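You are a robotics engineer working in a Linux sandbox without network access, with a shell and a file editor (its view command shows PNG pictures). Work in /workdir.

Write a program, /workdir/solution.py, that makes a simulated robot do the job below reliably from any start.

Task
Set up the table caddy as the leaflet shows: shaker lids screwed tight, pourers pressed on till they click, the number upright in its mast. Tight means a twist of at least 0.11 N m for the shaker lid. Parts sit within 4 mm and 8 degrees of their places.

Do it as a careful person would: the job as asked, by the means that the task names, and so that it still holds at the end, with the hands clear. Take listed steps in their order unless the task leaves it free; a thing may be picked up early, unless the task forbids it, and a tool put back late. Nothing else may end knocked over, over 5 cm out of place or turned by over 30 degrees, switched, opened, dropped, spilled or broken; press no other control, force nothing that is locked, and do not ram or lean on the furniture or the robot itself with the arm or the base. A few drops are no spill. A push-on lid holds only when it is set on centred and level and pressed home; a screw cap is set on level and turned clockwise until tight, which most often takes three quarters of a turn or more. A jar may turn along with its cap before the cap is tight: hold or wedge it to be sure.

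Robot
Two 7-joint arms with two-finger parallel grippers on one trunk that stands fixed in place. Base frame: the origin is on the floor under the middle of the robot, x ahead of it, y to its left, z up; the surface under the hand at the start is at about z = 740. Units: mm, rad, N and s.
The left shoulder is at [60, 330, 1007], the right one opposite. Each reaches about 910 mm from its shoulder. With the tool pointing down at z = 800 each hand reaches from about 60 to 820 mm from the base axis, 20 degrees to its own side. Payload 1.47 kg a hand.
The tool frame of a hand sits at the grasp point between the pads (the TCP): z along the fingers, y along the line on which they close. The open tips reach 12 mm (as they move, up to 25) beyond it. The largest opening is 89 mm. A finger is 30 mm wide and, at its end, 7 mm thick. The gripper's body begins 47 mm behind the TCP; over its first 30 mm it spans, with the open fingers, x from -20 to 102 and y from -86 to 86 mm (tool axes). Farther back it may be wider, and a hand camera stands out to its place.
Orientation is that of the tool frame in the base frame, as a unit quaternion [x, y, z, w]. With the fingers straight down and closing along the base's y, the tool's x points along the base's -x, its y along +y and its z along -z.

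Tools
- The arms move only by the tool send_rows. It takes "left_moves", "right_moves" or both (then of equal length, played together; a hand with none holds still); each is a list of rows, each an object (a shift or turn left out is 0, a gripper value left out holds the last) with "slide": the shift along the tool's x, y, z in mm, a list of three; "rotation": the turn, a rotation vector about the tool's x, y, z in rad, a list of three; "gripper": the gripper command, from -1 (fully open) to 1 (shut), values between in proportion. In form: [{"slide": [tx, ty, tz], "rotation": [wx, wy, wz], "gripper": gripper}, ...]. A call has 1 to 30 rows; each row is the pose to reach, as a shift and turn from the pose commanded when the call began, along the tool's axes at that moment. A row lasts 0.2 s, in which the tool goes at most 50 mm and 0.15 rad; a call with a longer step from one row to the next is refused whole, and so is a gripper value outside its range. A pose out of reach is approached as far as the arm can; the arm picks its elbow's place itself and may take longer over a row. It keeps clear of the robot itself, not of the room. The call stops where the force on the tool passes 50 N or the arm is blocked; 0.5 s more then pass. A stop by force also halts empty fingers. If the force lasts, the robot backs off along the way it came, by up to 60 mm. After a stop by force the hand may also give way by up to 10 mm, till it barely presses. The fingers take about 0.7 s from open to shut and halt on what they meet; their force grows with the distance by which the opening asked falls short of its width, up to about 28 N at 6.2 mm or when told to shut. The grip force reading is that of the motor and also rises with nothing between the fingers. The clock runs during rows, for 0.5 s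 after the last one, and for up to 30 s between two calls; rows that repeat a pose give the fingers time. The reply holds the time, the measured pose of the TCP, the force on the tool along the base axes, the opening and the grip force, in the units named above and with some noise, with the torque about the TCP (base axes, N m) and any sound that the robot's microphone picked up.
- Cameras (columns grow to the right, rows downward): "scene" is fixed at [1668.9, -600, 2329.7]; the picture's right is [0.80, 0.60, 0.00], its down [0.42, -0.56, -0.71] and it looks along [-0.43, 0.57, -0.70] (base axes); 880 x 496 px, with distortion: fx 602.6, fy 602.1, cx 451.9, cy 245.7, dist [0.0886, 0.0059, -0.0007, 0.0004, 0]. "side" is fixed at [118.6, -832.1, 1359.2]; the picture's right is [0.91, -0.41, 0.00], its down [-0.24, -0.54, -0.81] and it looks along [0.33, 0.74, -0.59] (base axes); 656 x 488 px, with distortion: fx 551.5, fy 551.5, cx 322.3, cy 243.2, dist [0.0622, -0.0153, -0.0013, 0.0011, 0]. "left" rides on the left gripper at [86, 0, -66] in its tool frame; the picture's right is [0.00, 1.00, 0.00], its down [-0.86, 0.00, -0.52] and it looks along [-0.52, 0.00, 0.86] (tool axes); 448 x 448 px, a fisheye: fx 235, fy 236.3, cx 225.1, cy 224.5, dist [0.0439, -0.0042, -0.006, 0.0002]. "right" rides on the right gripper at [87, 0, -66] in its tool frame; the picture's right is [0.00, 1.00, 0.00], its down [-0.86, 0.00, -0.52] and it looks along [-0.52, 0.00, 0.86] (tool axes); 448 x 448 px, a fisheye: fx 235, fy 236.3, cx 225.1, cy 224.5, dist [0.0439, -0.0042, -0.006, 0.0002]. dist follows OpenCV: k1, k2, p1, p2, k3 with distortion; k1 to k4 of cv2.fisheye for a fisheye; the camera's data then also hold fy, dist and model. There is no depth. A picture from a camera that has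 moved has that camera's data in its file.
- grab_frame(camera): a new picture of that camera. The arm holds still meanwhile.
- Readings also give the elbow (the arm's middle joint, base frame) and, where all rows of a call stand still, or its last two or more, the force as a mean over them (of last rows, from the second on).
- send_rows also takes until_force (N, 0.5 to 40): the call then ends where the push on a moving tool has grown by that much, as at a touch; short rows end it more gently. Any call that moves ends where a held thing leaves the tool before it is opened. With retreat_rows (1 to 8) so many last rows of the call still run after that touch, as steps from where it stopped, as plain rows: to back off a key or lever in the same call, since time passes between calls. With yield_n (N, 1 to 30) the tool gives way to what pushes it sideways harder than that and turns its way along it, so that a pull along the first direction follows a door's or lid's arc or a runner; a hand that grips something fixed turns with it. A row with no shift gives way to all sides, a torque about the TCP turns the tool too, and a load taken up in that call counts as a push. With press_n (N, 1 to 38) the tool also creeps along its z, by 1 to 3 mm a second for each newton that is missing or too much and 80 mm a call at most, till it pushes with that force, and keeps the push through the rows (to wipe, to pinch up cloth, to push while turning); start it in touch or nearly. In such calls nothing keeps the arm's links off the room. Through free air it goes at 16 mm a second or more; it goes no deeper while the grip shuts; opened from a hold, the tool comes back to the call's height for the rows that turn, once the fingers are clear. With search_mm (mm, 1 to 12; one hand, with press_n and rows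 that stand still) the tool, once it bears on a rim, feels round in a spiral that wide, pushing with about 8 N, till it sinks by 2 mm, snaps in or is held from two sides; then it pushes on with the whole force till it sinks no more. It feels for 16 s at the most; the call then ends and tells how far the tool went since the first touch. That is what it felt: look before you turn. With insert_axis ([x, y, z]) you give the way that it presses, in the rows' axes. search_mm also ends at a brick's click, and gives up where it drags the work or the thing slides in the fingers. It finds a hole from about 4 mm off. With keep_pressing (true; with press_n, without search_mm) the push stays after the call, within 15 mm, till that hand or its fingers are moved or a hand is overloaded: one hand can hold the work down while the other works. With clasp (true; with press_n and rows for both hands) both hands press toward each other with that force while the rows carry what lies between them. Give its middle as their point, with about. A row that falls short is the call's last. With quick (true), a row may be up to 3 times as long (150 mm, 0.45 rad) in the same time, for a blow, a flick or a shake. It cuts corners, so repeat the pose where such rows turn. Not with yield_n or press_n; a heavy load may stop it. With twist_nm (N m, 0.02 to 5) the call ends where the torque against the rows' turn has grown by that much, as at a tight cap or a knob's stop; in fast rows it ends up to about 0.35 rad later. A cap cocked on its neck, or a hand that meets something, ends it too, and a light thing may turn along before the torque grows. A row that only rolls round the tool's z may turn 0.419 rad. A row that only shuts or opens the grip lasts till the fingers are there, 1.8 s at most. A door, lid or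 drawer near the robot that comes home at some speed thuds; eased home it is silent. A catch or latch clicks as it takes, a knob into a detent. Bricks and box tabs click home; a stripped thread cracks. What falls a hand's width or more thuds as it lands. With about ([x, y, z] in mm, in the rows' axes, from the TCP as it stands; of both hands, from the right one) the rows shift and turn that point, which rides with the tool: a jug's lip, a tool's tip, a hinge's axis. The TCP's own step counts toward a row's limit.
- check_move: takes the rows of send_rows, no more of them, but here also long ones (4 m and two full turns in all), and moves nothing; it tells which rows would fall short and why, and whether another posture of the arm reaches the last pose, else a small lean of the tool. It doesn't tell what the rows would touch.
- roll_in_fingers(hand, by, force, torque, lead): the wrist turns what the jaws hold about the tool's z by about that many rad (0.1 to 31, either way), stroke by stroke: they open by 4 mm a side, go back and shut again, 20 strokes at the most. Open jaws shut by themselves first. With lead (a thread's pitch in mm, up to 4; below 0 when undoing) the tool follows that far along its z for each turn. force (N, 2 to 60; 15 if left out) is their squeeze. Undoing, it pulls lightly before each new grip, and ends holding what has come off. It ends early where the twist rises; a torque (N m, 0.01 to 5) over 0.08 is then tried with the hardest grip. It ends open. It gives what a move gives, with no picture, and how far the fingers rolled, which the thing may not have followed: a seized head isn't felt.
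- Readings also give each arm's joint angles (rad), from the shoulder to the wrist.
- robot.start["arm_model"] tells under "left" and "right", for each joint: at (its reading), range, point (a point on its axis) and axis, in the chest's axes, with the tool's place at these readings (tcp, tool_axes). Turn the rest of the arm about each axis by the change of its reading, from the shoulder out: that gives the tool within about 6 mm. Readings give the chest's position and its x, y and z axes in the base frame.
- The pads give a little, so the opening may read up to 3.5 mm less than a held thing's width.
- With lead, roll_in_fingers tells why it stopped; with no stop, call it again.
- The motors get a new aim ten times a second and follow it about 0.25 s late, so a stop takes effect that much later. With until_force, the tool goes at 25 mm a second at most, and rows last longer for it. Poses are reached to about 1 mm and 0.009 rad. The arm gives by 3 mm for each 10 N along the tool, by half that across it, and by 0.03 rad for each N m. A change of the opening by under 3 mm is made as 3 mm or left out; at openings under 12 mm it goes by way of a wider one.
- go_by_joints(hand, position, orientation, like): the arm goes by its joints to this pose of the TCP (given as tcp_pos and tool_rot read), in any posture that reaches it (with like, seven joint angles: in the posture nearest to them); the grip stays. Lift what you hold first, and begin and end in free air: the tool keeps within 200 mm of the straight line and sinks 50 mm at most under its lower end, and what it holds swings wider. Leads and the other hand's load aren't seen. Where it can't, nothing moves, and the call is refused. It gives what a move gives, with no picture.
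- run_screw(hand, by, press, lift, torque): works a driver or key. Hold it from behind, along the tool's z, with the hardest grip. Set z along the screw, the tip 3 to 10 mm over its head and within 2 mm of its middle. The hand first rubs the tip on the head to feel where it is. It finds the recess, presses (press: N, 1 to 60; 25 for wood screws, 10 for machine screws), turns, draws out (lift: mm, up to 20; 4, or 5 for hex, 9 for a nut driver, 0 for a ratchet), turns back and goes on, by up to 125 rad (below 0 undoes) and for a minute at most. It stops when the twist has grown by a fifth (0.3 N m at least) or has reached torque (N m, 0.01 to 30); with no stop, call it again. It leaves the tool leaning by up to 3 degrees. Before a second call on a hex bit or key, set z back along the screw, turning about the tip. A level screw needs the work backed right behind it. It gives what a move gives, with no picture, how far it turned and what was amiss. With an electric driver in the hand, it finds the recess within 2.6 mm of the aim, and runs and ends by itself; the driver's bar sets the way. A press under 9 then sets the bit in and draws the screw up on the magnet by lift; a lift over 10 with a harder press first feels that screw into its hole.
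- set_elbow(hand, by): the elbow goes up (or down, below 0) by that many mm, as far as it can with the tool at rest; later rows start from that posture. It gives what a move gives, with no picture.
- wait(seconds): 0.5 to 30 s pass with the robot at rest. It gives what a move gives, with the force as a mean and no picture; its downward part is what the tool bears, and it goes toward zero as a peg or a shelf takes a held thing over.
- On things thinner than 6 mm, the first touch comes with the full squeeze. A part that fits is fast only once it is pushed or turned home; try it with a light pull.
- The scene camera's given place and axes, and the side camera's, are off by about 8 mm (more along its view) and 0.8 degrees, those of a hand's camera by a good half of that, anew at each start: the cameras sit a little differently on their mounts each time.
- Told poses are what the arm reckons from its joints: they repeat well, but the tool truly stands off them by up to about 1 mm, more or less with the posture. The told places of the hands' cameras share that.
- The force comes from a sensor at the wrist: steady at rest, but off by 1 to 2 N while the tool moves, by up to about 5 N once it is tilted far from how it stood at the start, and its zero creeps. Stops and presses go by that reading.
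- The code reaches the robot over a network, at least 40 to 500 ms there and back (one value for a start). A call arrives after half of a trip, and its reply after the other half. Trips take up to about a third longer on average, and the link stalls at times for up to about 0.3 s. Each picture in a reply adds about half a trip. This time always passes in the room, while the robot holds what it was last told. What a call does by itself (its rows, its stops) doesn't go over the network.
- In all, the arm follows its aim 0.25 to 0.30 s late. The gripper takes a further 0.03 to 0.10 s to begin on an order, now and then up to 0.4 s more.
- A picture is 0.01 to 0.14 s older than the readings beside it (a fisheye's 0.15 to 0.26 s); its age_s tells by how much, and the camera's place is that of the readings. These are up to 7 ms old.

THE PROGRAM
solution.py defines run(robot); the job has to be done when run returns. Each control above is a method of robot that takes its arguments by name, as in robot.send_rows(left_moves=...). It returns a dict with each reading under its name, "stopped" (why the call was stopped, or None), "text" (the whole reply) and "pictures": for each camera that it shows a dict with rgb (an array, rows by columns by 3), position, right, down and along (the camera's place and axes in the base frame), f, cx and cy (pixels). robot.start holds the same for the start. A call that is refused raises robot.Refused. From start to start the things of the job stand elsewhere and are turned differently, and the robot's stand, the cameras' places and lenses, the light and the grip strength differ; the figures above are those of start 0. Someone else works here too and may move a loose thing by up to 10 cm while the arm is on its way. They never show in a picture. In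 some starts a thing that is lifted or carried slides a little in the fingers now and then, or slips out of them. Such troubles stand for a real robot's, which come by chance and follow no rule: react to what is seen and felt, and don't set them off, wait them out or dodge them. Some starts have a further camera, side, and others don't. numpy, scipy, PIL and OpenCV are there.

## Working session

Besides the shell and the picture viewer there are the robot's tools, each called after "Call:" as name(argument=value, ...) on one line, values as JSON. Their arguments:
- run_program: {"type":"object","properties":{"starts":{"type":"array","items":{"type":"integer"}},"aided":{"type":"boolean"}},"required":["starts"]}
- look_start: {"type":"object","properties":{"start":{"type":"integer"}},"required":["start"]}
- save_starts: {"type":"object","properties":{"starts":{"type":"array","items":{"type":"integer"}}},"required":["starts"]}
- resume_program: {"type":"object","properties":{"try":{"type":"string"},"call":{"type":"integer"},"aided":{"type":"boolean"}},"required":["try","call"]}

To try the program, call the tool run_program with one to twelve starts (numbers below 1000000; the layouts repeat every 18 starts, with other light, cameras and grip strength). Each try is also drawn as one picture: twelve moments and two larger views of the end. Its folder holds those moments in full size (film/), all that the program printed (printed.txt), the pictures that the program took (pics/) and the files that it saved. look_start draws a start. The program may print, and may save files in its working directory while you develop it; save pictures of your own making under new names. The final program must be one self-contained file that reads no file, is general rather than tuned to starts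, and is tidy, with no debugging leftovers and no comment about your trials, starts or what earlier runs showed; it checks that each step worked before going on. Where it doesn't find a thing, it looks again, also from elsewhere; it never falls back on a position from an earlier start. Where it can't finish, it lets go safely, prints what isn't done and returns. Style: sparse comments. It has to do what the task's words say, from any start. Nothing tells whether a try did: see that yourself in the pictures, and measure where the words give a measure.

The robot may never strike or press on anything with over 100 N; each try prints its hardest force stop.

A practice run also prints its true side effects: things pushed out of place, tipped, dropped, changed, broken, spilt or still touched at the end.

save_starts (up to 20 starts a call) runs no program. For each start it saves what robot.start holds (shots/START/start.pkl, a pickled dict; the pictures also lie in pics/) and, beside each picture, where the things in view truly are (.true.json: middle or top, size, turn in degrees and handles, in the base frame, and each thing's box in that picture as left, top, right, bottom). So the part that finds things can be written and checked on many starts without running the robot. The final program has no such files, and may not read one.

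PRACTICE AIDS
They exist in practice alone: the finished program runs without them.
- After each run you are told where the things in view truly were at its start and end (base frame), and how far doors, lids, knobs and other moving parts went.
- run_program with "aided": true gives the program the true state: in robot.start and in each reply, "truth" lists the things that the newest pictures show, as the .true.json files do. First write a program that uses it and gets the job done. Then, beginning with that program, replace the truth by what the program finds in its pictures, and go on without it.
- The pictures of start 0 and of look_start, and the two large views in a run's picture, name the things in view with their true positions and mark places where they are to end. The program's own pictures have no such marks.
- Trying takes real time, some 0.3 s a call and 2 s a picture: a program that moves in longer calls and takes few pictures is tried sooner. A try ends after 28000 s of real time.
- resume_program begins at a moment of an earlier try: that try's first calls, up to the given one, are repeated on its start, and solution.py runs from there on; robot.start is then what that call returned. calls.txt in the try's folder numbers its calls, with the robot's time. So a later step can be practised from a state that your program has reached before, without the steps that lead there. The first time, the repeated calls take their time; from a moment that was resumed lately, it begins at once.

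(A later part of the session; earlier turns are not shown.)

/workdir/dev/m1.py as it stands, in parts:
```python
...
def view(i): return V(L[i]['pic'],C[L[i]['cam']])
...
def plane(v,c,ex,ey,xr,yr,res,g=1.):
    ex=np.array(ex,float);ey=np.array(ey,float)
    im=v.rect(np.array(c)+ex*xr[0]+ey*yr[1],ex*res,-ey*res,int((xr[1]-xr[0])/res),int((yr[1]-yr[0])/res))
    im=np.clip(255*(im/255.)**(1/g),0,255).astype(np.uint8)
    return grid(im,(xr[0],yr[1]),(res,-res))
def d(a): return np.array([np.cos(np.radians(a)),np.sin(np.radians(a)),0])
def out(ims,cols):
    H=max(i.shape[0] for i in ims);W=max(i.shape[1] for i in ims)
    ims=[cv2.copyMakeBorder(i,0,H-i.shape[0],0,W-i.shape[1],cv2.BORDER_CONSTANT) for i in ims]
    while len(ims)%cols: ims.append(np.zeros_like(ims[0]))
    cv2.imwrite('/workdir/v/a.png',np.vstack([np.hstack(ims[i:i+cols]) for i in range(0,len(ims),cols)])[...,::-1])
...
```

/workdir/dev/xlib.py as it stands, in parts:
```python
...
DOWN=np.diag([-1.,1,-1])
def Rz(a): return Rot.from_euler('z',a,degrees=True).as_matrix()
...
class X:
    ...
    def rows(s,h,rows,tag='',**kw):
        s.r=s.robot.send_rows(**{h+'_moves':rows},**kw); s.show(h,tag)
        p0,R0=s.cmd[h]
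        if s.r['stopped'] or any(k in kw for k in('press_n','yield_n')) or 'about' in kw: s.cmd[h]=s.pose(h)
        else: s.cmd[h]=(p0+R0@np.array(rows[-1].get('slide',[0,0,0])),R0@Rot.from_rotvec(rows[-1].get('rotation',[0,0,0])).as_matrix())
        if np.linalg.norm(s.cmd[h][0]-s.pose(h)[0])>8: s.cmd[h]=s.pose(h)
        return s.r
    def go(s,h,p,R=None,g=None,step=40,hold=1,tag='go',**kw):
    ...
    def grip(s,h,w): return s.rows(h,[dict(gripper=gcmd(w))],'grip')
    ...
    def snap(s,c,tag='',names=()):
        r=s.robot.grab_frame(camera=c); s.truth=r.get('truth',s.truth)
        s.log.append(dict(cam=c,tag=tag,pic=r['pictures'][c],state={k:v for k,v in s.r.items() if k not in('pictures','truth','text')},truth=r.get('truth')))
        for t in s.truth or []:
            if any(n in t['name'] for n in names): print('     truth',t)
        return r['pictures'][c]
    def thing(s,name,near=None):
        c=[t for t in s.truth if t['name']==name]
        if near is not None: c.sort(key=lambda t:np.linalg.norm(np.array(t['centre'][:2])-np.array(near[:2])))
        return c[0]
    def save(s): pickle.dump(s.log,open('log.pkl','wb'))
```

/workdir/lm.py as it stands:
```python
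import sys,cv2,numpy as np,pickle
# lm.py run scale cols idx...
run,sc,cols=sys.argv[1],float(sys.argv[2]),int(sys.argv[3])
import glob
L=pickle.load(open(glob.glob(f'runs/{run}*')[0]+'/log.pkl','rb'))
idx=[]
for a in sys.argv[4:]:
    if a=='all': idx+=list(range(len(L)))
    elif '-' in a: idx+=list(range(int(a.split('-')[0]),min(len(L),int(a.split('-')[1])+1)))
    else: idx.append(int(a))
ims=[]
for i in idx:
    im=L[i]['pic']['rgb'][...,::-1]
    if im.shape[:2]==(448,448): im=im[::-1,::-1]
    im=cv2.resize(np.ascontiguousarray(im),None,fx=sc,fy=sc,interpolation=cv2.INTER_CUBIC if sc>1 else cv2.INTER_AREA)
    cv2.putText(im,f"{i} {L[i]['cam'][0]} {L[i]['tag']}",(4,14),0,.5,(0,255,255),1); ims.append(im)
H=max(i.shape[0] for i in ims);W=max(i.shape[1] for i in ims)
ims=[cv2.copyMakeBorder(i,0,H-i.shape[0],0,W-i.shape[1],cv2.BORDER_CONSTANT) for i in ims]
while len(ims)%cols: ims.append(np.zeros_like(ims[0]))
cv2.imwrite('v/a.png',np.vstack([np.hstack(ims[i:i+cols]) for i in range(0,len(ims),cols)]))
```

View /workdir/v/a.png

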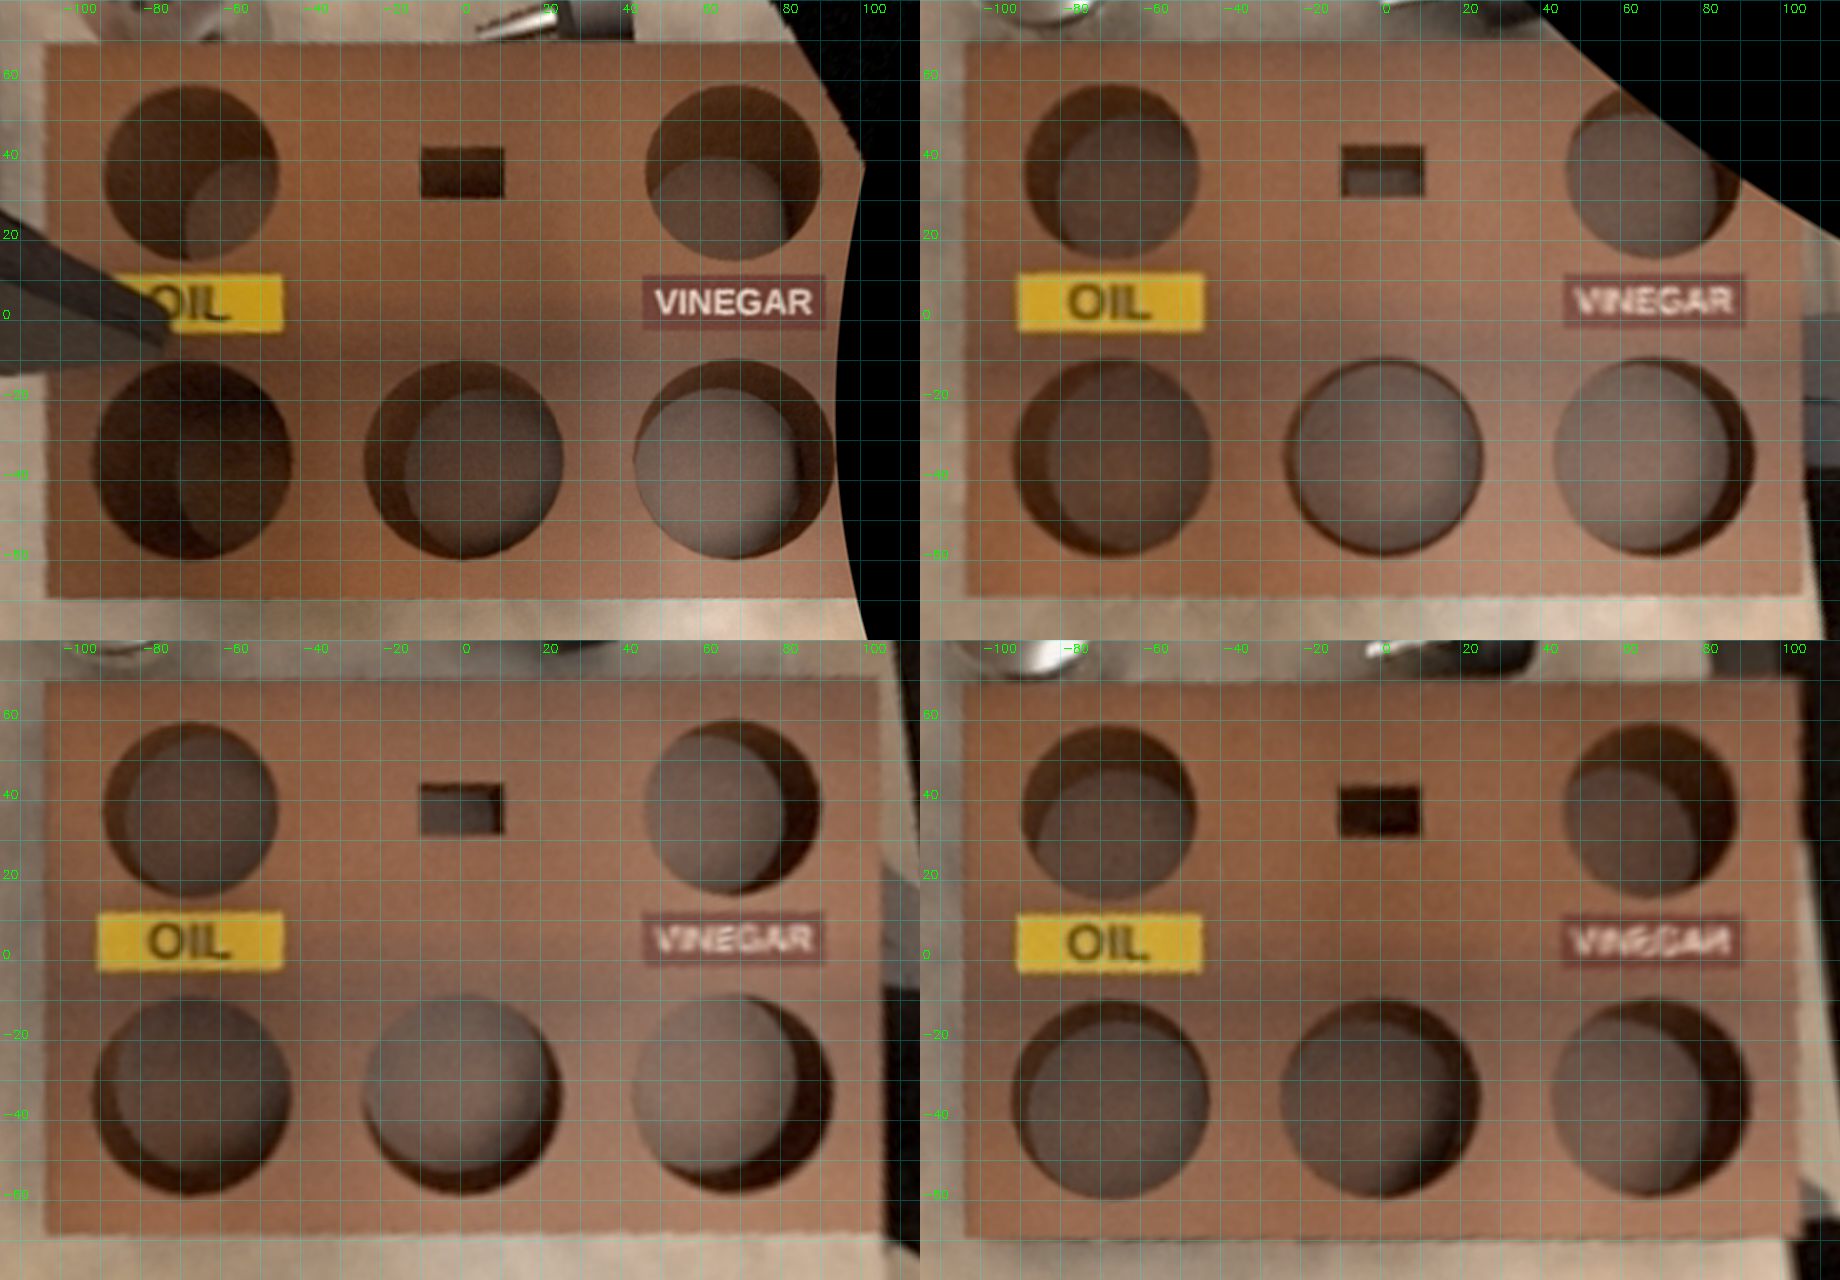

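```bash
cd /workdir/dev; cat > m2.py <<'E'
from m1 import *
def side(i,c,xr,zr,res,g=1.3):
    v=view(i); c=np.array(c,float); n=c-v.p; n[2]=0; n/=np.linalg.norm(n)
    return plane(v,c,[n[1],-n[0],0],[0,0,1],xr,zr,res,g)
ims=[side(35,[524,119,740],(-35,35),(-10,100),.15),side(37,[510,-9,740],(-35,35),(-10,120),.15),side(36,[524,119,740],(-35,35),(-10,100),.15),
 plane(view(19),[383,-478,755],d(168),d(258),(-35,35),(-30,30),.15,1.8),plane(view(20),[383,-478,755],d(168),d(258),(-35,35),(-30,30),.15,1.8),
 plane(view(14),[503,-245,886],d(-6),d(84),(-20,20),(-45,45),.15,2.2),plane(view(15),[503,-245,886],d(-6),d(84),(-20,20),(-45,45),.15,2.2),
 plane(view(12),[503,-245,740],d(84),[0,0,1],(-45,45),(0,155),.2,2)]
out(ims,4)
E
python3 m2.py
```

```text
(no output)
```

View /workdir/v/a.png

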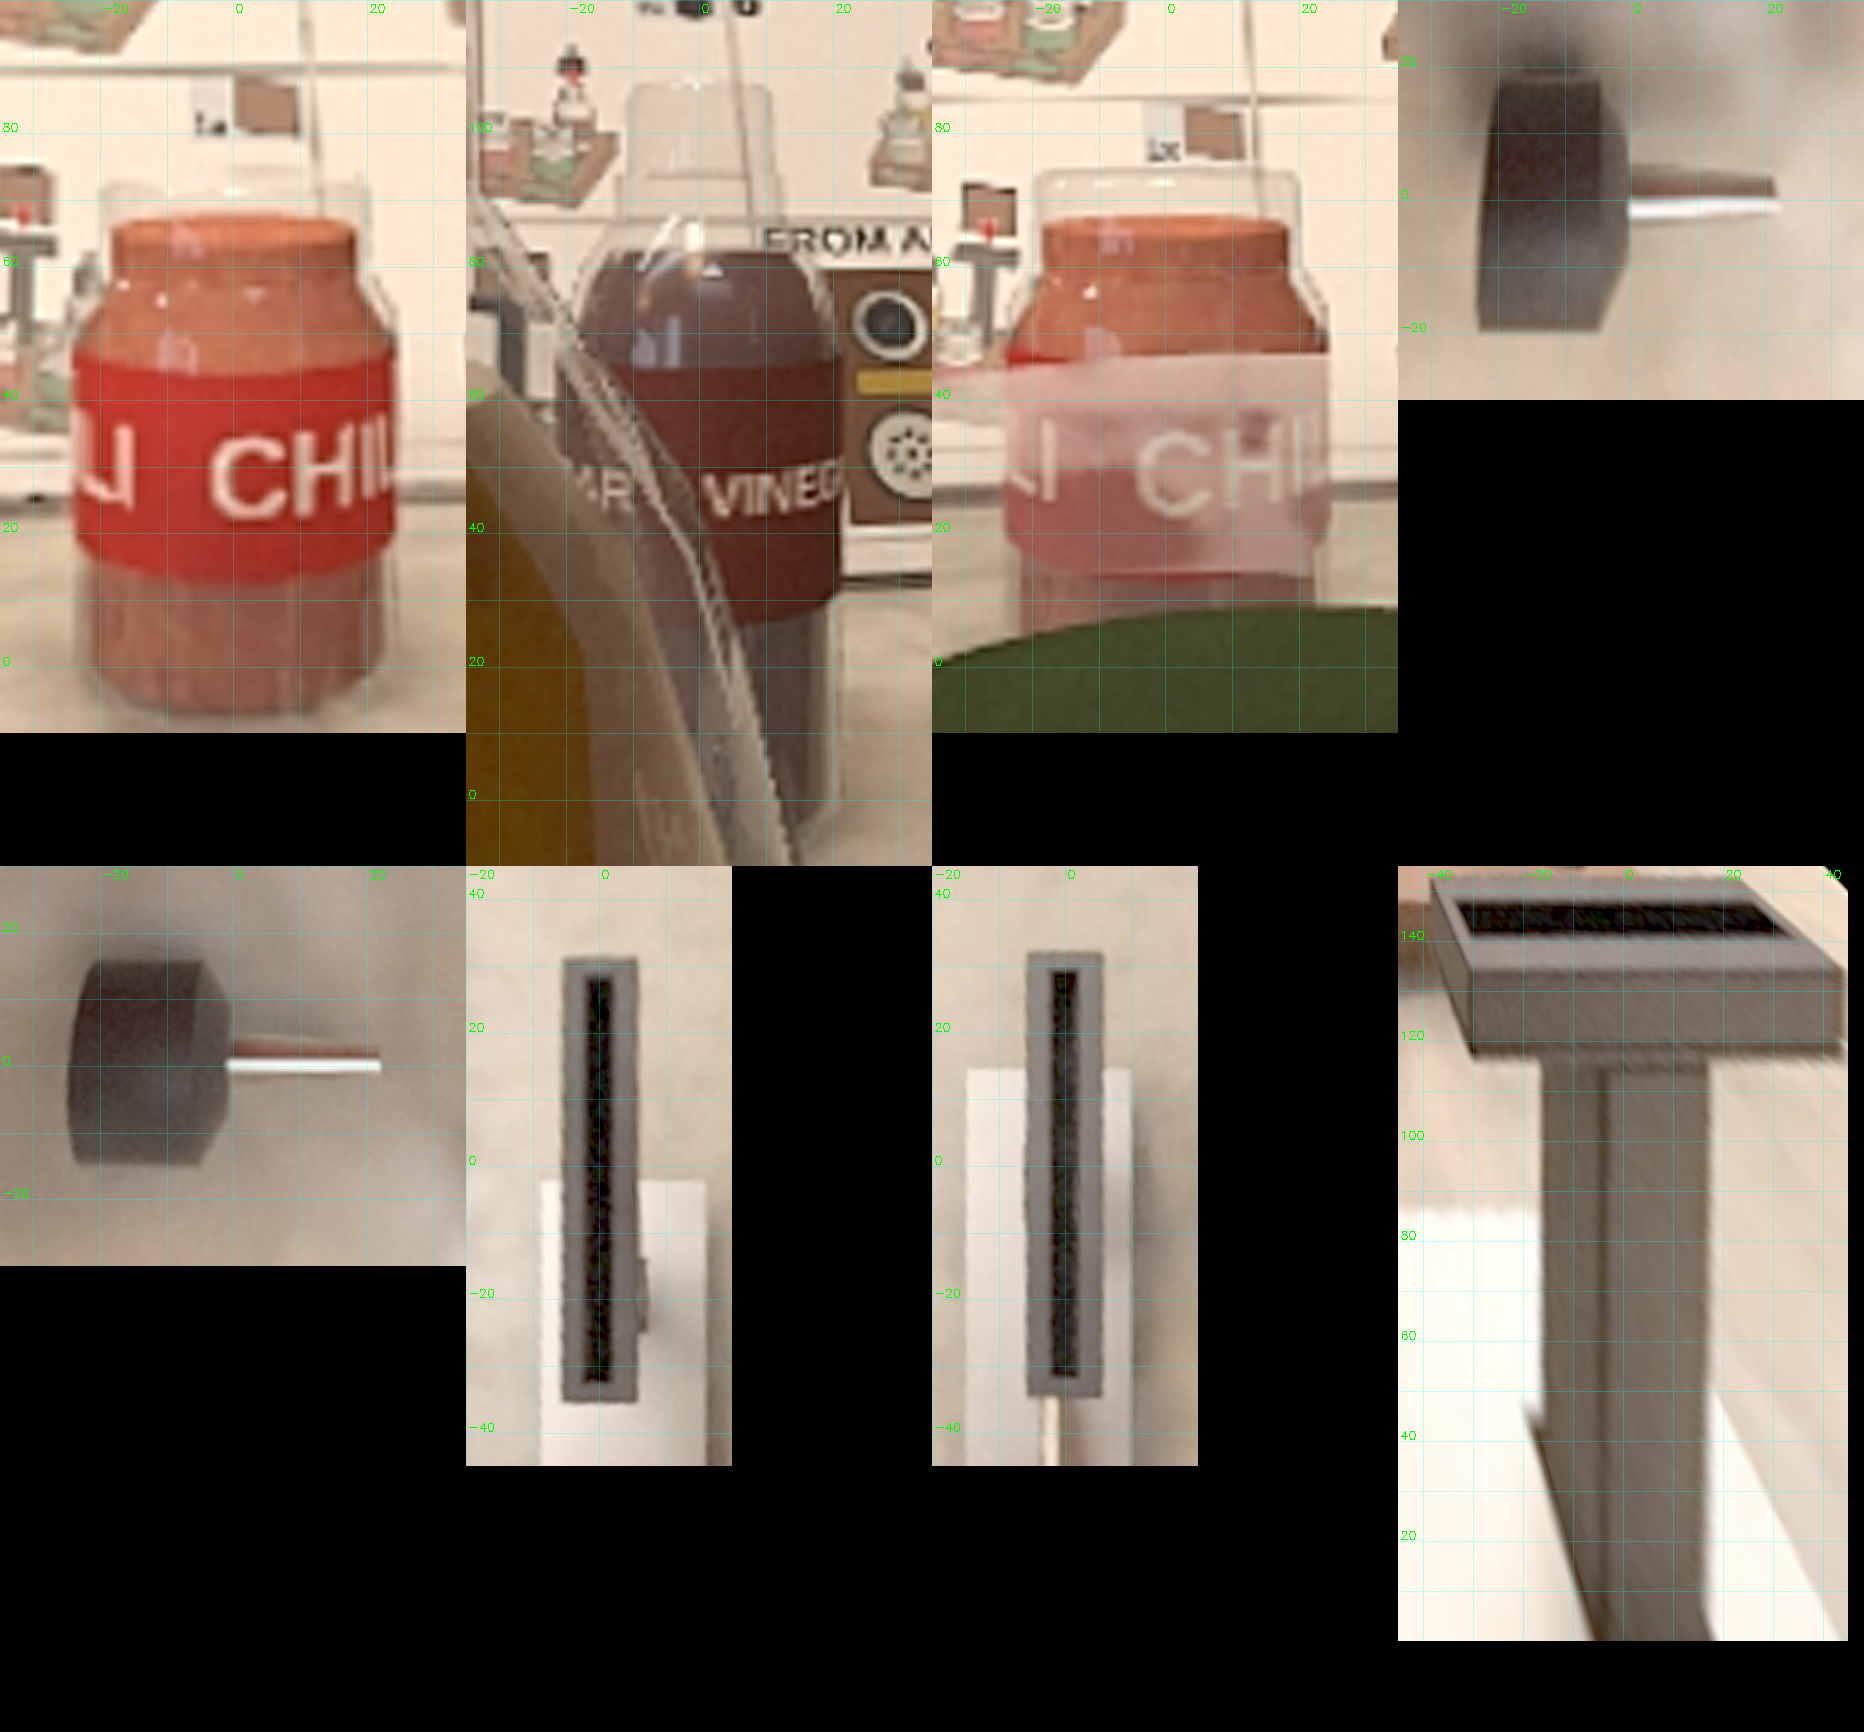

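```bash
cd /workdir; cat >> dev/xlib.py <<'E'
def cad(t,u,v):
    return np.array(t['centre'][:2]+[0.])+Rz(t['yaw'])@np.array([u,v,0.])
def at(p,z): return np.array([p[0],p[1],z],float)
E
cat > dev/e2.py <<'E'
def run(robot):
    x=X(robot)
    x.go('left',[400,250,1000],DOWN)
    h='right'
    x.go(h,[420,-400,900],DOWN)
    for w in (88.8,70,47,30,12):
        x.go(h,[420,-400,772],g=w,hold=4); x.go(h,[420,-400,745],step=2,until_force=3); 
    x.go(h,[400,-400,1000],g=88.8)
    h='left'
    x.go(h,[400,-60,900],DOWN); x.snap(h,'caddy',['caddy'])
    x.go(h,[340,-100,860],DOWN); x.snap(h,'caddy',['caddy'])
    x.go(h,[340,-100,900],DOWN)
    x.go(h,[332,129,900],DOWN);x.go(h,[332,129,850],DOWN); x.snap(h,'herb',['herb','caddy'])
    c=x.thing('table caddy'); t=x.thing('herb shaker')
    x.go(h,at(t['centre'],795)); x.snap(h,'pre'); x.grip(h,0); x.snap(h,'held',['herb'])
    x.go(h,at(t['centre'],900)); x.snap(h,'held',['herb'])
    w=cad(c,68,-35)
    x.go(h,at(w,900),Rz(-7)@DOWN); x.go(h,at(w,835)); x.snap(h,'over',['herb','caddy'])
    x.go(h,at(w,790),step=3,until_force=6); x.snap(h,'in',['herb','caddy'])
    x.rows(h,[{}]*3,'search',press_n=10,search_mm=4); x.snap(h,'in',['herb','caddy'])
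    x.grip(h,62); x.go(h,at(w,900)); x.snap(h,'done',['herb','caddy'])
    x.go(h,[400,250,1000],DOWN,g=88.8)
    h='right'
    x.go(h,[410,-291,1000]);x.go(h,[410,-291,830]); x.snap(h,'lid',['lid']); t=x.thing('shaker lid',[410,-291]); j=x.thing('herb shaker')
    x.go(h,at(t['centre'],765),g=70); x.grip(h,0); x.snap(h,'held',['lid'])
    x.go(h,at(t['centre'],880)); x.snap(h,'held')
    x.go(h,at(j['centre'],880),Rz(90)@DOWN);x.go(h,at(j['centre'],855)); x.snap(h,'over',['lid','herb'])
    x.go(h,at(j['centre'],820),step=2,until_force=5); x.snap(h,'on',['lid','herb'])
    x.save()
E
cat dev/xlib.py dev/e2.py > solution.py
```

```text
(no output)
```

Call:
run_program(starts=[0], aided=true)

```text
start 0: the program ran to its end; ended at 102 s after 51 calls; force stops 0; side effects: tc herb lid is still touched; picture: runs/005_start0/film.png
truly, at the start (base frame, mm): table caddy middle [349.0, -108.0, 756.0], turned 173.0 degrees; cheese shaker middle [357.0, 268.0, 777.0], turned 34.0 degrees; chili shaker middle [524.0, 119.0, 777.0], turned 66.0 degrees; herb shaker middle [332.0, 129.0, 777.0], turned -65.0 degrees; oil cruet middle [370.0, 25.0, 793.0], turned 67.0 degrees; vinegar cruet middle [510.0, -9.0, 793.0], turned -47.0 degrees; number mast middle [503.0, -245.0, 815.0], turned -96.0 degrees; table number card middle [494.0, -330.0, 776.0], turned -96.0 degrees; shaker lid middle [322.0, -335.0, 749.0], turned -35.0 degrees; shaker lid middle [577.0, -235.0, 749.0], turned 84.0 degrees; shaker lid middle [410.0, -291.0, 749.0], turned -101.0 degrees; pourer middle [300.0, -265.0, 755.0], turned 7.0 degrees; pourer middle [383.0, -478.0, 755.0], turned 168.0 degrees; caddy leaflet middle [692.0, 30.0, 873.0], turned -88.0 degrees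; number holder middle [499.0, -290.0, 751.0], turned -96.0 degrees
truly, at the end (base frame, mm): table caddy middle [345.0, -106.0, 756.0], turned 169.0 degrees; cheese shaker middle [357.0, 268.0, 777.0], turned 34.0 degrees; chili shaker middle [524.0, 119.0, 777.0], turned 66.0 degrees; herb shaker middle [286.0, -60.0, 785.0], turned -67.0 degrees; oil cruet middle [370.0, 25.0, 793.0], turned 67.0 degrees; vinegar cruet middle [510.0, -9.0, 793.0], turned -47.0 degrees; number mast middle [503.0, -245.0, 815.0], turned -96.0 degrees; table number card middle [494.0, -330.0, 776.0], turned -96.0 degrees; shaker lid middle [322.0, -335.0, 749.0], turned -35.0 degrees; shaker lid middle [577.0, -235.0, 749.0], turned 84.0 degrees; shaker lid middle [286.0, -60.0, 825.0], turned -11.0 degrees; pourer middle [300.0, -265.0, 755.0], turned 7.0 degrees; pourer middle [383.0, -478.0, 755.0], turned 168.0 degrees; pump knob middle [440.0, 435.0, 751.0], turned -90.0 degrees; number holder middle [499.0, -290.0, 751.0], turned -96.0 degrees; portion collar middle [340.0, 480.0, 746.0], turned -90.0 degrees
335.0, 749.0], 'size': [47.0, 47.0, 18.0], 'yaw': -35.0, 'tilt': 0, 'foot_top_z': [740.0, 758.0]}
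     truth {'name': 'shaker lid', 'centre': [577.0, -235.0, 749.0], 'size': [47.0, 47.0, 18.0], 'yaw': 84.0, 'tilt': 0, 'foot_top_z': [740.0, 758.0]}
     truth {'name': 'shaker lid', 'centre': [410.0, -291.0, 749.0], 'size': [47.0, 47.0, 18.0], 'yaw': -101.0, 'tilt': 0, 'foot_top_z': [740.0, 759.0]}
go         t=92.3 r p=[410.3, -290.6, 879.3] q=[0.001, 1.0, -0.003, 0.001] F=[0.2, 0.1, -0.2] T=[-0.01, 0.04, 0.0] w=46.0 gf=27.9 j7=2.859  
go         t=96.7 r p=[285.5, -59.0, 878.4] q=[-0.706, 0.708, -0.002, 0.0] F=[0.1, 0.1, 0.1] T=[-0.03, 0.02, 0.0] w=46.0 gf=27.7 j7=2.019  
go         t=98.1 r p=[285.4, -59.3, 853.5] q=[-0.705, 0.709, -0.003, 0.003] F=[-0.2, 0.3, -0.1] T=[-0.05, 0.0, 0.01] w=46.0 gf=27.9 j7=2.03  
     truth {'name': 'herb shaker', 'centre': [285.0, -59.0, 785.0], 'size': [48.0, 48.0, 74.0], 'yaw': -69.0, 'tilt': 0, 'foot_top_z': [748.0, 822.0]}
     truth {'name': 'shaker lid', 'centre': [322.0, -335.0, 749.0], 'size': [47.0, 47.0, 18.0], 'yaw': -35.0, 'tilt': 0, 'foot_top_z': [740.0, 758.0]}
     truth {'name': 'shaker lid', 'centre': [577.0, -235.0, 749.0], 'size': [47.0, 47.0, 18.0], 'yaw': 84.0, 'tilt': 0, 'foot_top_z': [740.0, 758.0]}
     truth {'name': 'shaker lid', 'centre': [285.0, -60.0, 838.0], 'size': [47.0, 47.0, 18.0], 'yaw': -11.0, 'tilt': 1, 'foot_top_z': [829.0, 848.0]}
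go         t=101.2 r p=[285.9, -59.0, 840.1] q=[-0.705, 0.709, -0.002, 0.002] F=[-0.4, 0.2, 0.7] T=[-0.02, 0.04, 0.01] w=46.0 gf=27.1 j7=2.04 stopped in row 9 (right hand): the force on the tool changed by as much as was asked; the commanded pose now lies on the row's line, as far along as the tool got {'stopped in row 9 (right hand)': "the force on the tool changed by as much as was asked; the commanded pose now lies on the row's line, as far along as the tool got"}
     truth {'name': 'herb shaker', 'centre': [286.0, -60.0, 785.0], 'size': [48.0, 48.0, 74.0], 'yaw': -67.0, 'tilt': 0, 'foot_top_z': [748.0, 822.0]}
     truth {'name': 'shaker lid', 'centre': [322.0, -335.0, 749.0], 'size': [47.0, 47.0, 18.0], 'yaw': -35.0, 'tilt': 0, 'foot_top_z': [740.0, 758.0]}
     truth {'name': 'shaker lid', 'centre': [577.0, -235.0, 749.0], 'size': [47.0, 47.0, 18.0], 'yaw': 84.0, 'tilt': 0, 'foot_top_z': [740.0, 758.0]}
     truth {'name': 'shaker lid', 'centre': [286.0, -60.0, 825.0], 'size': [47.0, 47.0, 18.0], 'yaw': -11.0, 'tilt': 0, 'foot_top_z': [816.0, 834.0]}
```

```bash
cd /workdir; cut -c1-330 runs/005_start0/printed.txt; tail -3 runs/005_start0/calls.txt; python3 lm.py 005 1 4 all
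```

```text
go         t=2.6 l p=[399.8, 249.7, 999.3] q=[0.0, 1.0, -0.001, 0.0] F=[0.1, -0.2, 0.0] T=[0.03, 0.0, 0.01] w=88.8 gf=0.0 j7=-2.838  
go         t=4.9 r p=[420.5, -399.6, 900.0] q=[0.001, 1.0, 0.001, -0.001] F=[0.2, 0.3, -0.1] T=[-0.05, 0.03, 0.01] w=88.8 gf=0.1 j7=2.646  
go         t=7.6 r p=[420.1, -399.6, 772.2] q=[0.0, 1.0, 0.001, -0.001] F=[0.0, 0.1, 0.3] T=[-0.02, 0.01, 0.01] w=88.8 gf=0.0 j7=3.054  
go         t=10.9 r p=[420.6, -399.8, 751.9] q=[0.0, 1.0, 0.0, -0.001] F=[0.1, 0.0, 0.3] T=[-0.01, 0.02, 0.01] w=88.8 gf=0.0 j7=3.074 stopped in row 12 (right hand): the force on the tool changed by as much as was asked; the commanded pose now lies on the row's line, as far along as the tool got {'stopped in row 12 (right hand)'
go         t=12.8 r p=[419.6, -399.6, 771.8] q=[0.0, 1.0, 0.0, -0.001] F=[-0.1, 0.0, 0.1] T=[-0.01, -0.01, 0.0] w=69.9 gf=0.1 j7=3.009  
go         t=15.7 r p=[419.6, -399.6, 758.3] q=[0.0, 1.0, 0.0, -0.001] F=[-0.1, 0.1, 0.5] T=[0.0, 0.01, 0.01] w=69.9 gf=0.1 j7=3.051 stopped in row 9 (right hand): the force on the tool changed by as much as was asked; the commanded pose now lies on the row's line, as far along as the tool got {'stopped in row 9 (right hand)': "
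go         t=17.6 r p=[420.4, -400.3, 771.5] q=[0.0, 1.0, 0.0, -0.001] F=[0.1, -0.1, 0.3] T=[0.0, 0.03, 0.0] w=47.1 gf=0.0 j7=3.009  
go         t=19.9 r p=[420.3, -400.3, 762.6] q=[0.0, 1.0, 0.0, -0.001] F=[-0.2, -0.1, 0.9] T=[0.02, 0.0, 0.0] w=47.6 gf=0.2 j7=3.033 stopped in row 7 (right hand): the force on the tool changed by as much as was asked; the commanded pose now lies on the row's line, as far along as the tool got {'stopped in row 7 (right hand)': "
go         t=21.8 r p=[419.4, -399.7, 771.9] q=[0.0, 1.0, 0.0, -0.001] F=[0.3, -0.1, -0.4] T=[0.0, 0.06, 0.0] w=30.4 gf=0.1 j7=3.007  
go         t=23.8 r p=[420.1, -399.7, 764.4] q=[0.0, 1.0, 0.0, -0.001] F=[-0.2, -0.3, 0.0] T=[0.03, -0.03, 0.01] w=30.4 gf=0.1 j7=3.028 stopped in row 6 (right hand): the force on the tool changed by as much as was asked; the commanded pose now lies on the row's line, as far along as the tool got {'stopped in row 6 (right hand)'
go         t=25.7 r p=[419.8, -399.8, 771.8] q=[0.0, 1.0, 0.0, -0.001] F=[0.4, -0.2, -0.1] T=[0.02, 0.07, -0.01] w=12.4 gf=0.0 j7=3.007  
go         t=27.8 r p=[419.2, -400.1, 764.7] q=[0.0, 1.0, 0.0, -0.001] F=[0.3, -0.2, 0.1] T=[0.01, 0.06, 0.01] w=12.4 gf=0.1 j7=3.025 stopped in row 6 (right hand): the force on the tool changed by as much as was asked; the commanded pose now lies on the row's line, as far along as the tool got {'stopped in row 6 (right hand)': 
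go         t=30.0 r p=[399.6, -400.0, 999.6] q=[0.001, 1.0, -0.001, 0.003] F=[0.1, 0.0, -0.2] T=[-0.01, 0.02, 0.01] w=88.8 gf=0.0 j7=2.796  
go         t=33.0 l p=[399.2, -60.3, 899.0] q=[0.0, 1.0, 0.001, 0.0] F=[-0.3, 0.2, -0.1] T=[-0.02, -0.04, -0.01] w=88.8 gf=0.0 j7=-2.253  
     truth {'name': 'table caddy', 'centre': [349.0, -108.0, 756.0], 'size': [210.0, 140.0, 32.0], 'yaw': 173.0, 'tilt': 0, 'foot_top_z': [740.0, 772.0]}
     truth {'name': 'caddy leaflet', 'centre': [692.0, 30.0, 873.0], 'size': [420.0, 193.0, 265.0], 'yaw': -88.0, 'tilt': 0, 'foot_top_z': [740.0, 1005.0]}
go         t=35.2 l p=[339.2, -100.2, 859.3] q=[0.0, 1.0, 0.0, 0.0] F=[-0.2, 0.0, 0.0] T=[0.0, -0.02, -0.01] w=88.8 gf=0.2 j7=-2.089  
     truth {'name': 'table caddy', 'centre': [349.0, -108.0, 756.0], 'size': [210.0, 140.0, 32.0], 'yaw': 173.0, 'tilt': 0, 'foot_top_z': [740.0, 772.0]}
     truth {'name': 'caddy leaflet', 'centre': [692.0, 30.0, 873.0], 'size': [420.0, 193.0, 265.0], 'yaw': -88.0, 'tilt': 0, 'foot_top_z': [740.0, 1005.0]}
go         t=37.0 l p=[339.4, -100.1, 899.9] q=[0.0, 1.0, 0.0, 0.0] F=[0.0, 0.0, 0.0] T=[0.0, 0.01, -0.01] w=88.8 gf=0.0 j7=-2.101  
go         t=39.3 l p=[332.0, 128.7, 899.3] q=[0.0, 1.0, 0.0, 0.0] F=[-0.1, -0.2, 0.0] T=[0.03, -0.01, -0.01] w=88.8 gf=0.1 j7=-2.524  
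go         t=40.8 l p=[331.5, 128.7, 849.3] q=[0.0, 1.0, 0.0, 0.0] F=[-0.1, -0.1, 0.1] T=[0.01, -0.02, 0.0] w=88.8 gf=0.1 j7=-2.519  
     truth {'name': 'table caddy', 'centre': [349.0, -108.0, 756.0], 'size': [210.0, 140.0, 32.0], 'yaw': 173.0, 'tilt': 0, 'foot_top_z': [740.0, 772.0]}
     truth {'name': 'herb shaker', 'centre': [332.0, 129.0, 777.0], 'size': [48.0, 48.0, 74.0], 'yaw': -65.0, 'tilt': 0, 'foot_top_z': [740.0, 814.0]}
     truth {'name': 'caddy leaflet', 'centre': [692.0, 30.0, 873.0], 'size': [420.0, 193.0, 265.0], 'yaw': -88.0, 'tilt': 0, 'foot_top_z': [740.0, 1005.0]}
go         t=42.9 l p=[331.6, 128.8, 794.6] q=[0.0, 1.0, 0.0, 0.0] F=[-0.1, 0.0, 0.2] T=[0.01, -0.02, 0.0] w=88.8 gf=0.0 j7=-2.51  
grip       t=45.5 l p=[331.6, 128.8, 794.6] q=[0.0, 1.0, 0.0, 0.0] F=[-0.2, -0.1, 0.4] T=[0.05, -0.01, 0.0] w=48.1 gf=27.7 j7=-2.51  
     truth {'name': 'herb shaker', 'centre': [332.0, 129.0, 777.0], 'size': [48.0, 48.0, 74.0], 'yaw': -65.0, 'tilt': 0, 'foot_top_z': [740.0, 814.0]}
go         t=47.7 l p=[331.5, 128.4, 899.2] q=[0.0, 1.0, 0.0, -0.001] F=[-0.2, 0.0, -1.5] T=[0.0, -0.03, 0.0] w=48.1 gf=27.3 j7=-2.52  
     truth {'name': 'herb shaker', 'centre': [332.0, 129.0, 882.0], 'size': [48.0, 48.0, 74.0], 'yaw': -65.0, 'tilt': 0, 'foot_top_z': [845.0, 919.0]}
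go         t=50.2 l p=[285.5, -65.8, 899.4] q=[0.061, 0.998, 0.002, 0.001] F=[-0.2, 0.2, -1.6] T=[-0.03, -0.04, 0.0] w=48.1 gf=27.7 j7=-2.196  
go         t=51.8 l p=[285.8, -65.4, 834.4] q=[0.06, 0.998, 0.002, 0.002] F=[0.3, -0.1, -1.4] T=[0.02, 0.05, 0.0] w=48.1 gf=27.6 j7=-2.154  
     truth {'name': 'table caddy', 'centre': [349.0, -108.0, 756.0], 'size': [210.0, 140.0, 32.0], 'yaw': 173.0, 'tilt': 0, 'foot_top_z': [740.0, 772.0]}
     truth {'name': 'herb shaker', 'centre': [286.0, -65.0, 817.0], 'size': [48.0, 48.0, 74.0], 'yaw': -72.0, 'tilt': 0, 'foot_top_z': [779.0, 854.0]}
     truth {'name': 'caddy leaflet', 'centre': [692.0, 30.0, 873.0], 'size': [420.0, 193.0, 265.0], 'yaw': -88.0, 'tilt': 0, 'foot_top_z': [740.0, 1005.0]}
go         t=55.8 l p=[285.9, -66.0, 802.4] q=[0.06, 0.998, 0.001, 0.002] F=[0.1, 0.1, 0.1] T=[-0.04, 0.01, 0.0] w=48.1 gf=27.3 j7=-2.124 stopped in row 13 (left hand): the force on the tool changed by as much as was asked; the commanded pose now lies on the row's line, as far along as the tool got {'stopped in row 13 (left hand
     truth {'name': 'table caddy', 'centre': [349.0, -108.0, 756.0], 'size': [210.0, 140.0, 32.0], 'yaw': 173.0, 'tilt': 0, 'foot_top_z': [740.0, 772.0]}
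     truth {'name': 'herb shaker', 'centre': [286.0, -66.0, 785.0], 'size': [48.0, 48.0, 74.0], 'yaw': -72.0, 'tilt': 0, 'foot_top_z': [748.0, 822.0]}
     truth {'name': 'caddy leaflet', 'centre': [692.0, 30.0, 873.0], 'size': [420.0, 193.0, 265.0], 'yaw': -88.0, 'tilt': 0, 'foot_top_z': [740.0, 1005.0]}
search     t=73.8 l p=[286.1, -59.0, 799.9] q=[0.051, 0.999, 0.0, -0.002] F=[-8.2, 4.9, 10.5] T=[-0.07, 0.05, 0.1] w=47.6 gf=27.4 j7=-2.119  {'the left tool went since the first touch': [0.0, 6.8, -2.4]}
     truth {'name': 'table caddy', 'centre': [344.0, -106.0, 756.0], 'size': [210.0, 140.0, 32.0], 'yaw': 170.0, 'tilt': 0, 'foot_top_z': [740.0, 772.0]}
     truth {'name': 'herb shaker', 'centre': [286.0, -59.0, 785.0], 'size': [48.0, 48.0, 74.0], 'yaw': -69.0, 'tilt': 0, 'foot_top_z': [748.0, 822.0]}
     truth {'name': 'caddy leaflet', 'centre': [692.0, 30.0, 873.0], 'size': [420.0, 193.0, 265.0], 'yaw': -88.0, 'tilt': 0, 'foot_top_z': [740.0, 1005.0]}
grip       t=76.7 l p=[286.0, -58.9, 799.8] q=[0.051, 0.999, 0.0, -0.002] F=[-0.1, 0.1, 0.1] T=[-0.01, -0.01, 0.01] w=62.1 gf=0.2 j7=-2.119  
go         t=78.3 l p=[288.2, -65.0, 897.0] q=[0.051, 0.999, -0.001, -0.002] F=[0.0, 0.0, 0.1] T=[0.01, -0.02, 0.0] w=62.1 gf=0.0 j7=-2.185  
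     truth {'name': 'table caddy', 'centre': [344.0, -106.0, 756.0], 'size': [210.0, 140.0, 32.0], 'yaw': 170.0, 'tilt': 0, 'foot_top_z': [740.0, 772.0]}
     truth {'name': 'herb shaker', 'centre': [285.0, -59.0, 785.0], 'size': [48.0, 48.0, 74.0], 'yaw': -69.0, 'tilt': 0, 'foot_top_z': [748.0, 822.0]}
     truth {'name': 'caddy leaflet', 'centre': [692.0, 30.0, 873.0], 'size': [420.0, 193.0, 265.0], 'yaw': -88.0, 'tilt': 0, 'foot_top_z': [740.0, 1005.0]}
go         t=81.8 l p=[402.4, 250.5, 997.1] q=[0.001, 1.0, 0.001, 0.002] F=[-0.1, 0.1, 0.1] T=[0.0, -0.02, 0.0] w=88.8 gf=0.1 j7=-2.857  
go         t=83.5 r p=[409.4, -290.7, 999.4] q=[0.001, 1.0, -0.002, 0.002] F=[0.0, -0.2, 0.1] T=[0.02, 0.01, 0.01] w=88.8 gf=0.0 j7=3.03  
go         t=85.5 r p=[410.7, -290.9, 829.5] q=[0.0, 1.0, -0.001, 0.002] F=[0.1, 0.1, 0.3] T=[-0.03, 0.02, 0.0] w=88.8 gf=0.0 j7=3.063  
     truth {'name': 'shaker lid', 'centre': [322.0, -335.0, 749.0], 'size': [47.0, 47.0, 18.0], 'yaw': -35.0, 'tilt': 0, 'foot_top_z': [740.0, 758.0]}
     truth {'name': 'shaker lid', 'centre': [577.0, -235.0, 749.0], 'size': [47.0, 47.0, 18.0], 'yaw': 84.0, 'tilt': 0, 'foot_top_z': [740.0, 758.0]}
     truth {'name': 'shaker lid', 'centre': [410.0, -291.0, 749.0], 'size': [47.0, 47.0, 18.0], 'yaw': -101.0, 'tilt': 0, 'foot_top_z': [740.0, 758.0]}
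go         t=87.7 r p=[411.5, -291.8, 764.7] q=[0.0, 1.0, -0.001, 0.003] F=[-0.1, -0.1, 0.4] T=[-0.01, -0.01, 0.01] w=69.9 gf=0.1 j7=2.946  
grip       t=89.7 r p=[411.4, -291.8, 764.8] q=[0.0, 1.0, -0.001, 0.003] F=[-0.4, -0.1, 0.3] T=[0.0, -0.04, 0.0] w=46.0 gf=27.6 j7=2.946  
     truth {'name': 'shaker lid', 'centre': [322.0, -335.0, 749.0], 'size': [47.0, 47.0, 18.0], 'yaw': -35.0, 'tilt': 0, 'foot_top_z': [740.0, 758.0]}
     truth {'name': 'shaker lid', 'centre': [577.0, -235.0, 749.0], 'size': [47.0, 47.0, 18.0], 'yaw': 84.0, 'tilt': 0, 'foot_top_z': [740.0, 758.0]}
     truth {'name': 'shaker lid', 'centre': [410.0, -291.0, 749.0], 'size': [47.0, 47.0, 18.0], 'yaw': -101.0, 'tilt': 0, 'foot_top_z': [740.0, 759.0]}
go         t=92.3 r p=[410.3, -290.6, 879.3] q=[0.001, 1.0, -0.003, 0.001] F=[0.2, 0.1, -0.2] T=[-0.01, 0.04, 0.0] w=46.0 gf=27.9 j7=2.859  
go         t=96.7 r p=[285.5, -59.0, 878.4] q=[-0.706, 0.708, -0.002, 0.0] F=[0.1, 0.1, 0.1] T=[-0.03, 0.02, 0.0] w=46.0 gf=27.7 j7=2.019  
go         t=98.1 r p=[285.4, -59.3, 853.5] q=[-0.705, 0.709, -0.003, 0.003] F=[-0.2, 0.3, -0.1] T=[-0.05, 0.0, 0.01] w=46.0 gf=27.9 j7=2.03  
     truth {'name': 'herb shaker', 'centre': [285.0, -59.0, 785.0], 'size': [48.0, 48.0, 74.0], 'yaw': -69.0, 'tilt': 0, 'foot_top_z': [748.0, 822.0]}
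     truth {'name': 'shaker lid', 'centre': [322.0, -335.0, 749.0], 'size': [47.0, 47.0, 18.0], 'yaw': -35.0, 'tilt': 0, 'foot_top_z': [740.0, 758.0]}
     truth {'name': 'shaker lid', 'centre': [577.0, -235.0, 749.0], 'size': [47.0, 47.0, 18.0], 'yaw': 84.0, 'tilt': 0, 'foot_top_z': [740.0, 758.0]}
     truth {'name': 'shaker lid', 'centre': [285.0, -60.0, 838.0], 'size': [47.0, 47.0, 18.0], 'yaw': -11.0, 'tilt': 1, 'foot_top_z': [829.0, 848.0]}
go         t=101.2 r p=[285.9, -59.0, 840.1] q=[-0.705, 0.709, -0.002, 0.002] F=[-0.4, 0.2, 0.7] T=[-0.02, 0.04, 0.01] w=46.0 gf=27.1 j7=2.04 stopped in row 9 (right hand): the force on the tool changed by as much as was asked; the commanded pose now lies on the row's line, as far along as the tool got {'stopped in row 9 (right 
     truth {'name': 'herb shaker', 'centre': [286.0, -60.0, 785.0], 'size': [48.0, 48.0, 74.0], 'yaw': -67.0, 'tilt': 0, 'foot_top_z': [748.0, 822.0]}
     truth {'name': 'shaker lid', 'centre': [322.0, -335.0, 749.0], 'size': [47.0, 47.0, 18.0], 'yaw': -35.0, 'tilt': 0, 'foot_top_z': [740.0, 758.0]}
     truth {'name': 'shaker lid', 'centre': [577.0, -235.0, 749.0], 'size': [47.0, 47.0, 18.0], 'yaw': 84.0, 'tilt': 0, 'foot_top_z': [740.0, 758.0]}
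     truth {'name': 'shaker lid', 'centre': [286.0, -60.0, 825.0], 'size': [47.0, 47.0, 18.0], 'yaw': -11.0, 'tilt': 0, 'foot_top_z': [816.0, 834.0]}
49 98.4 s grab_frame
50 101.2 s send_rows
51 101.6 s grab_frame
```

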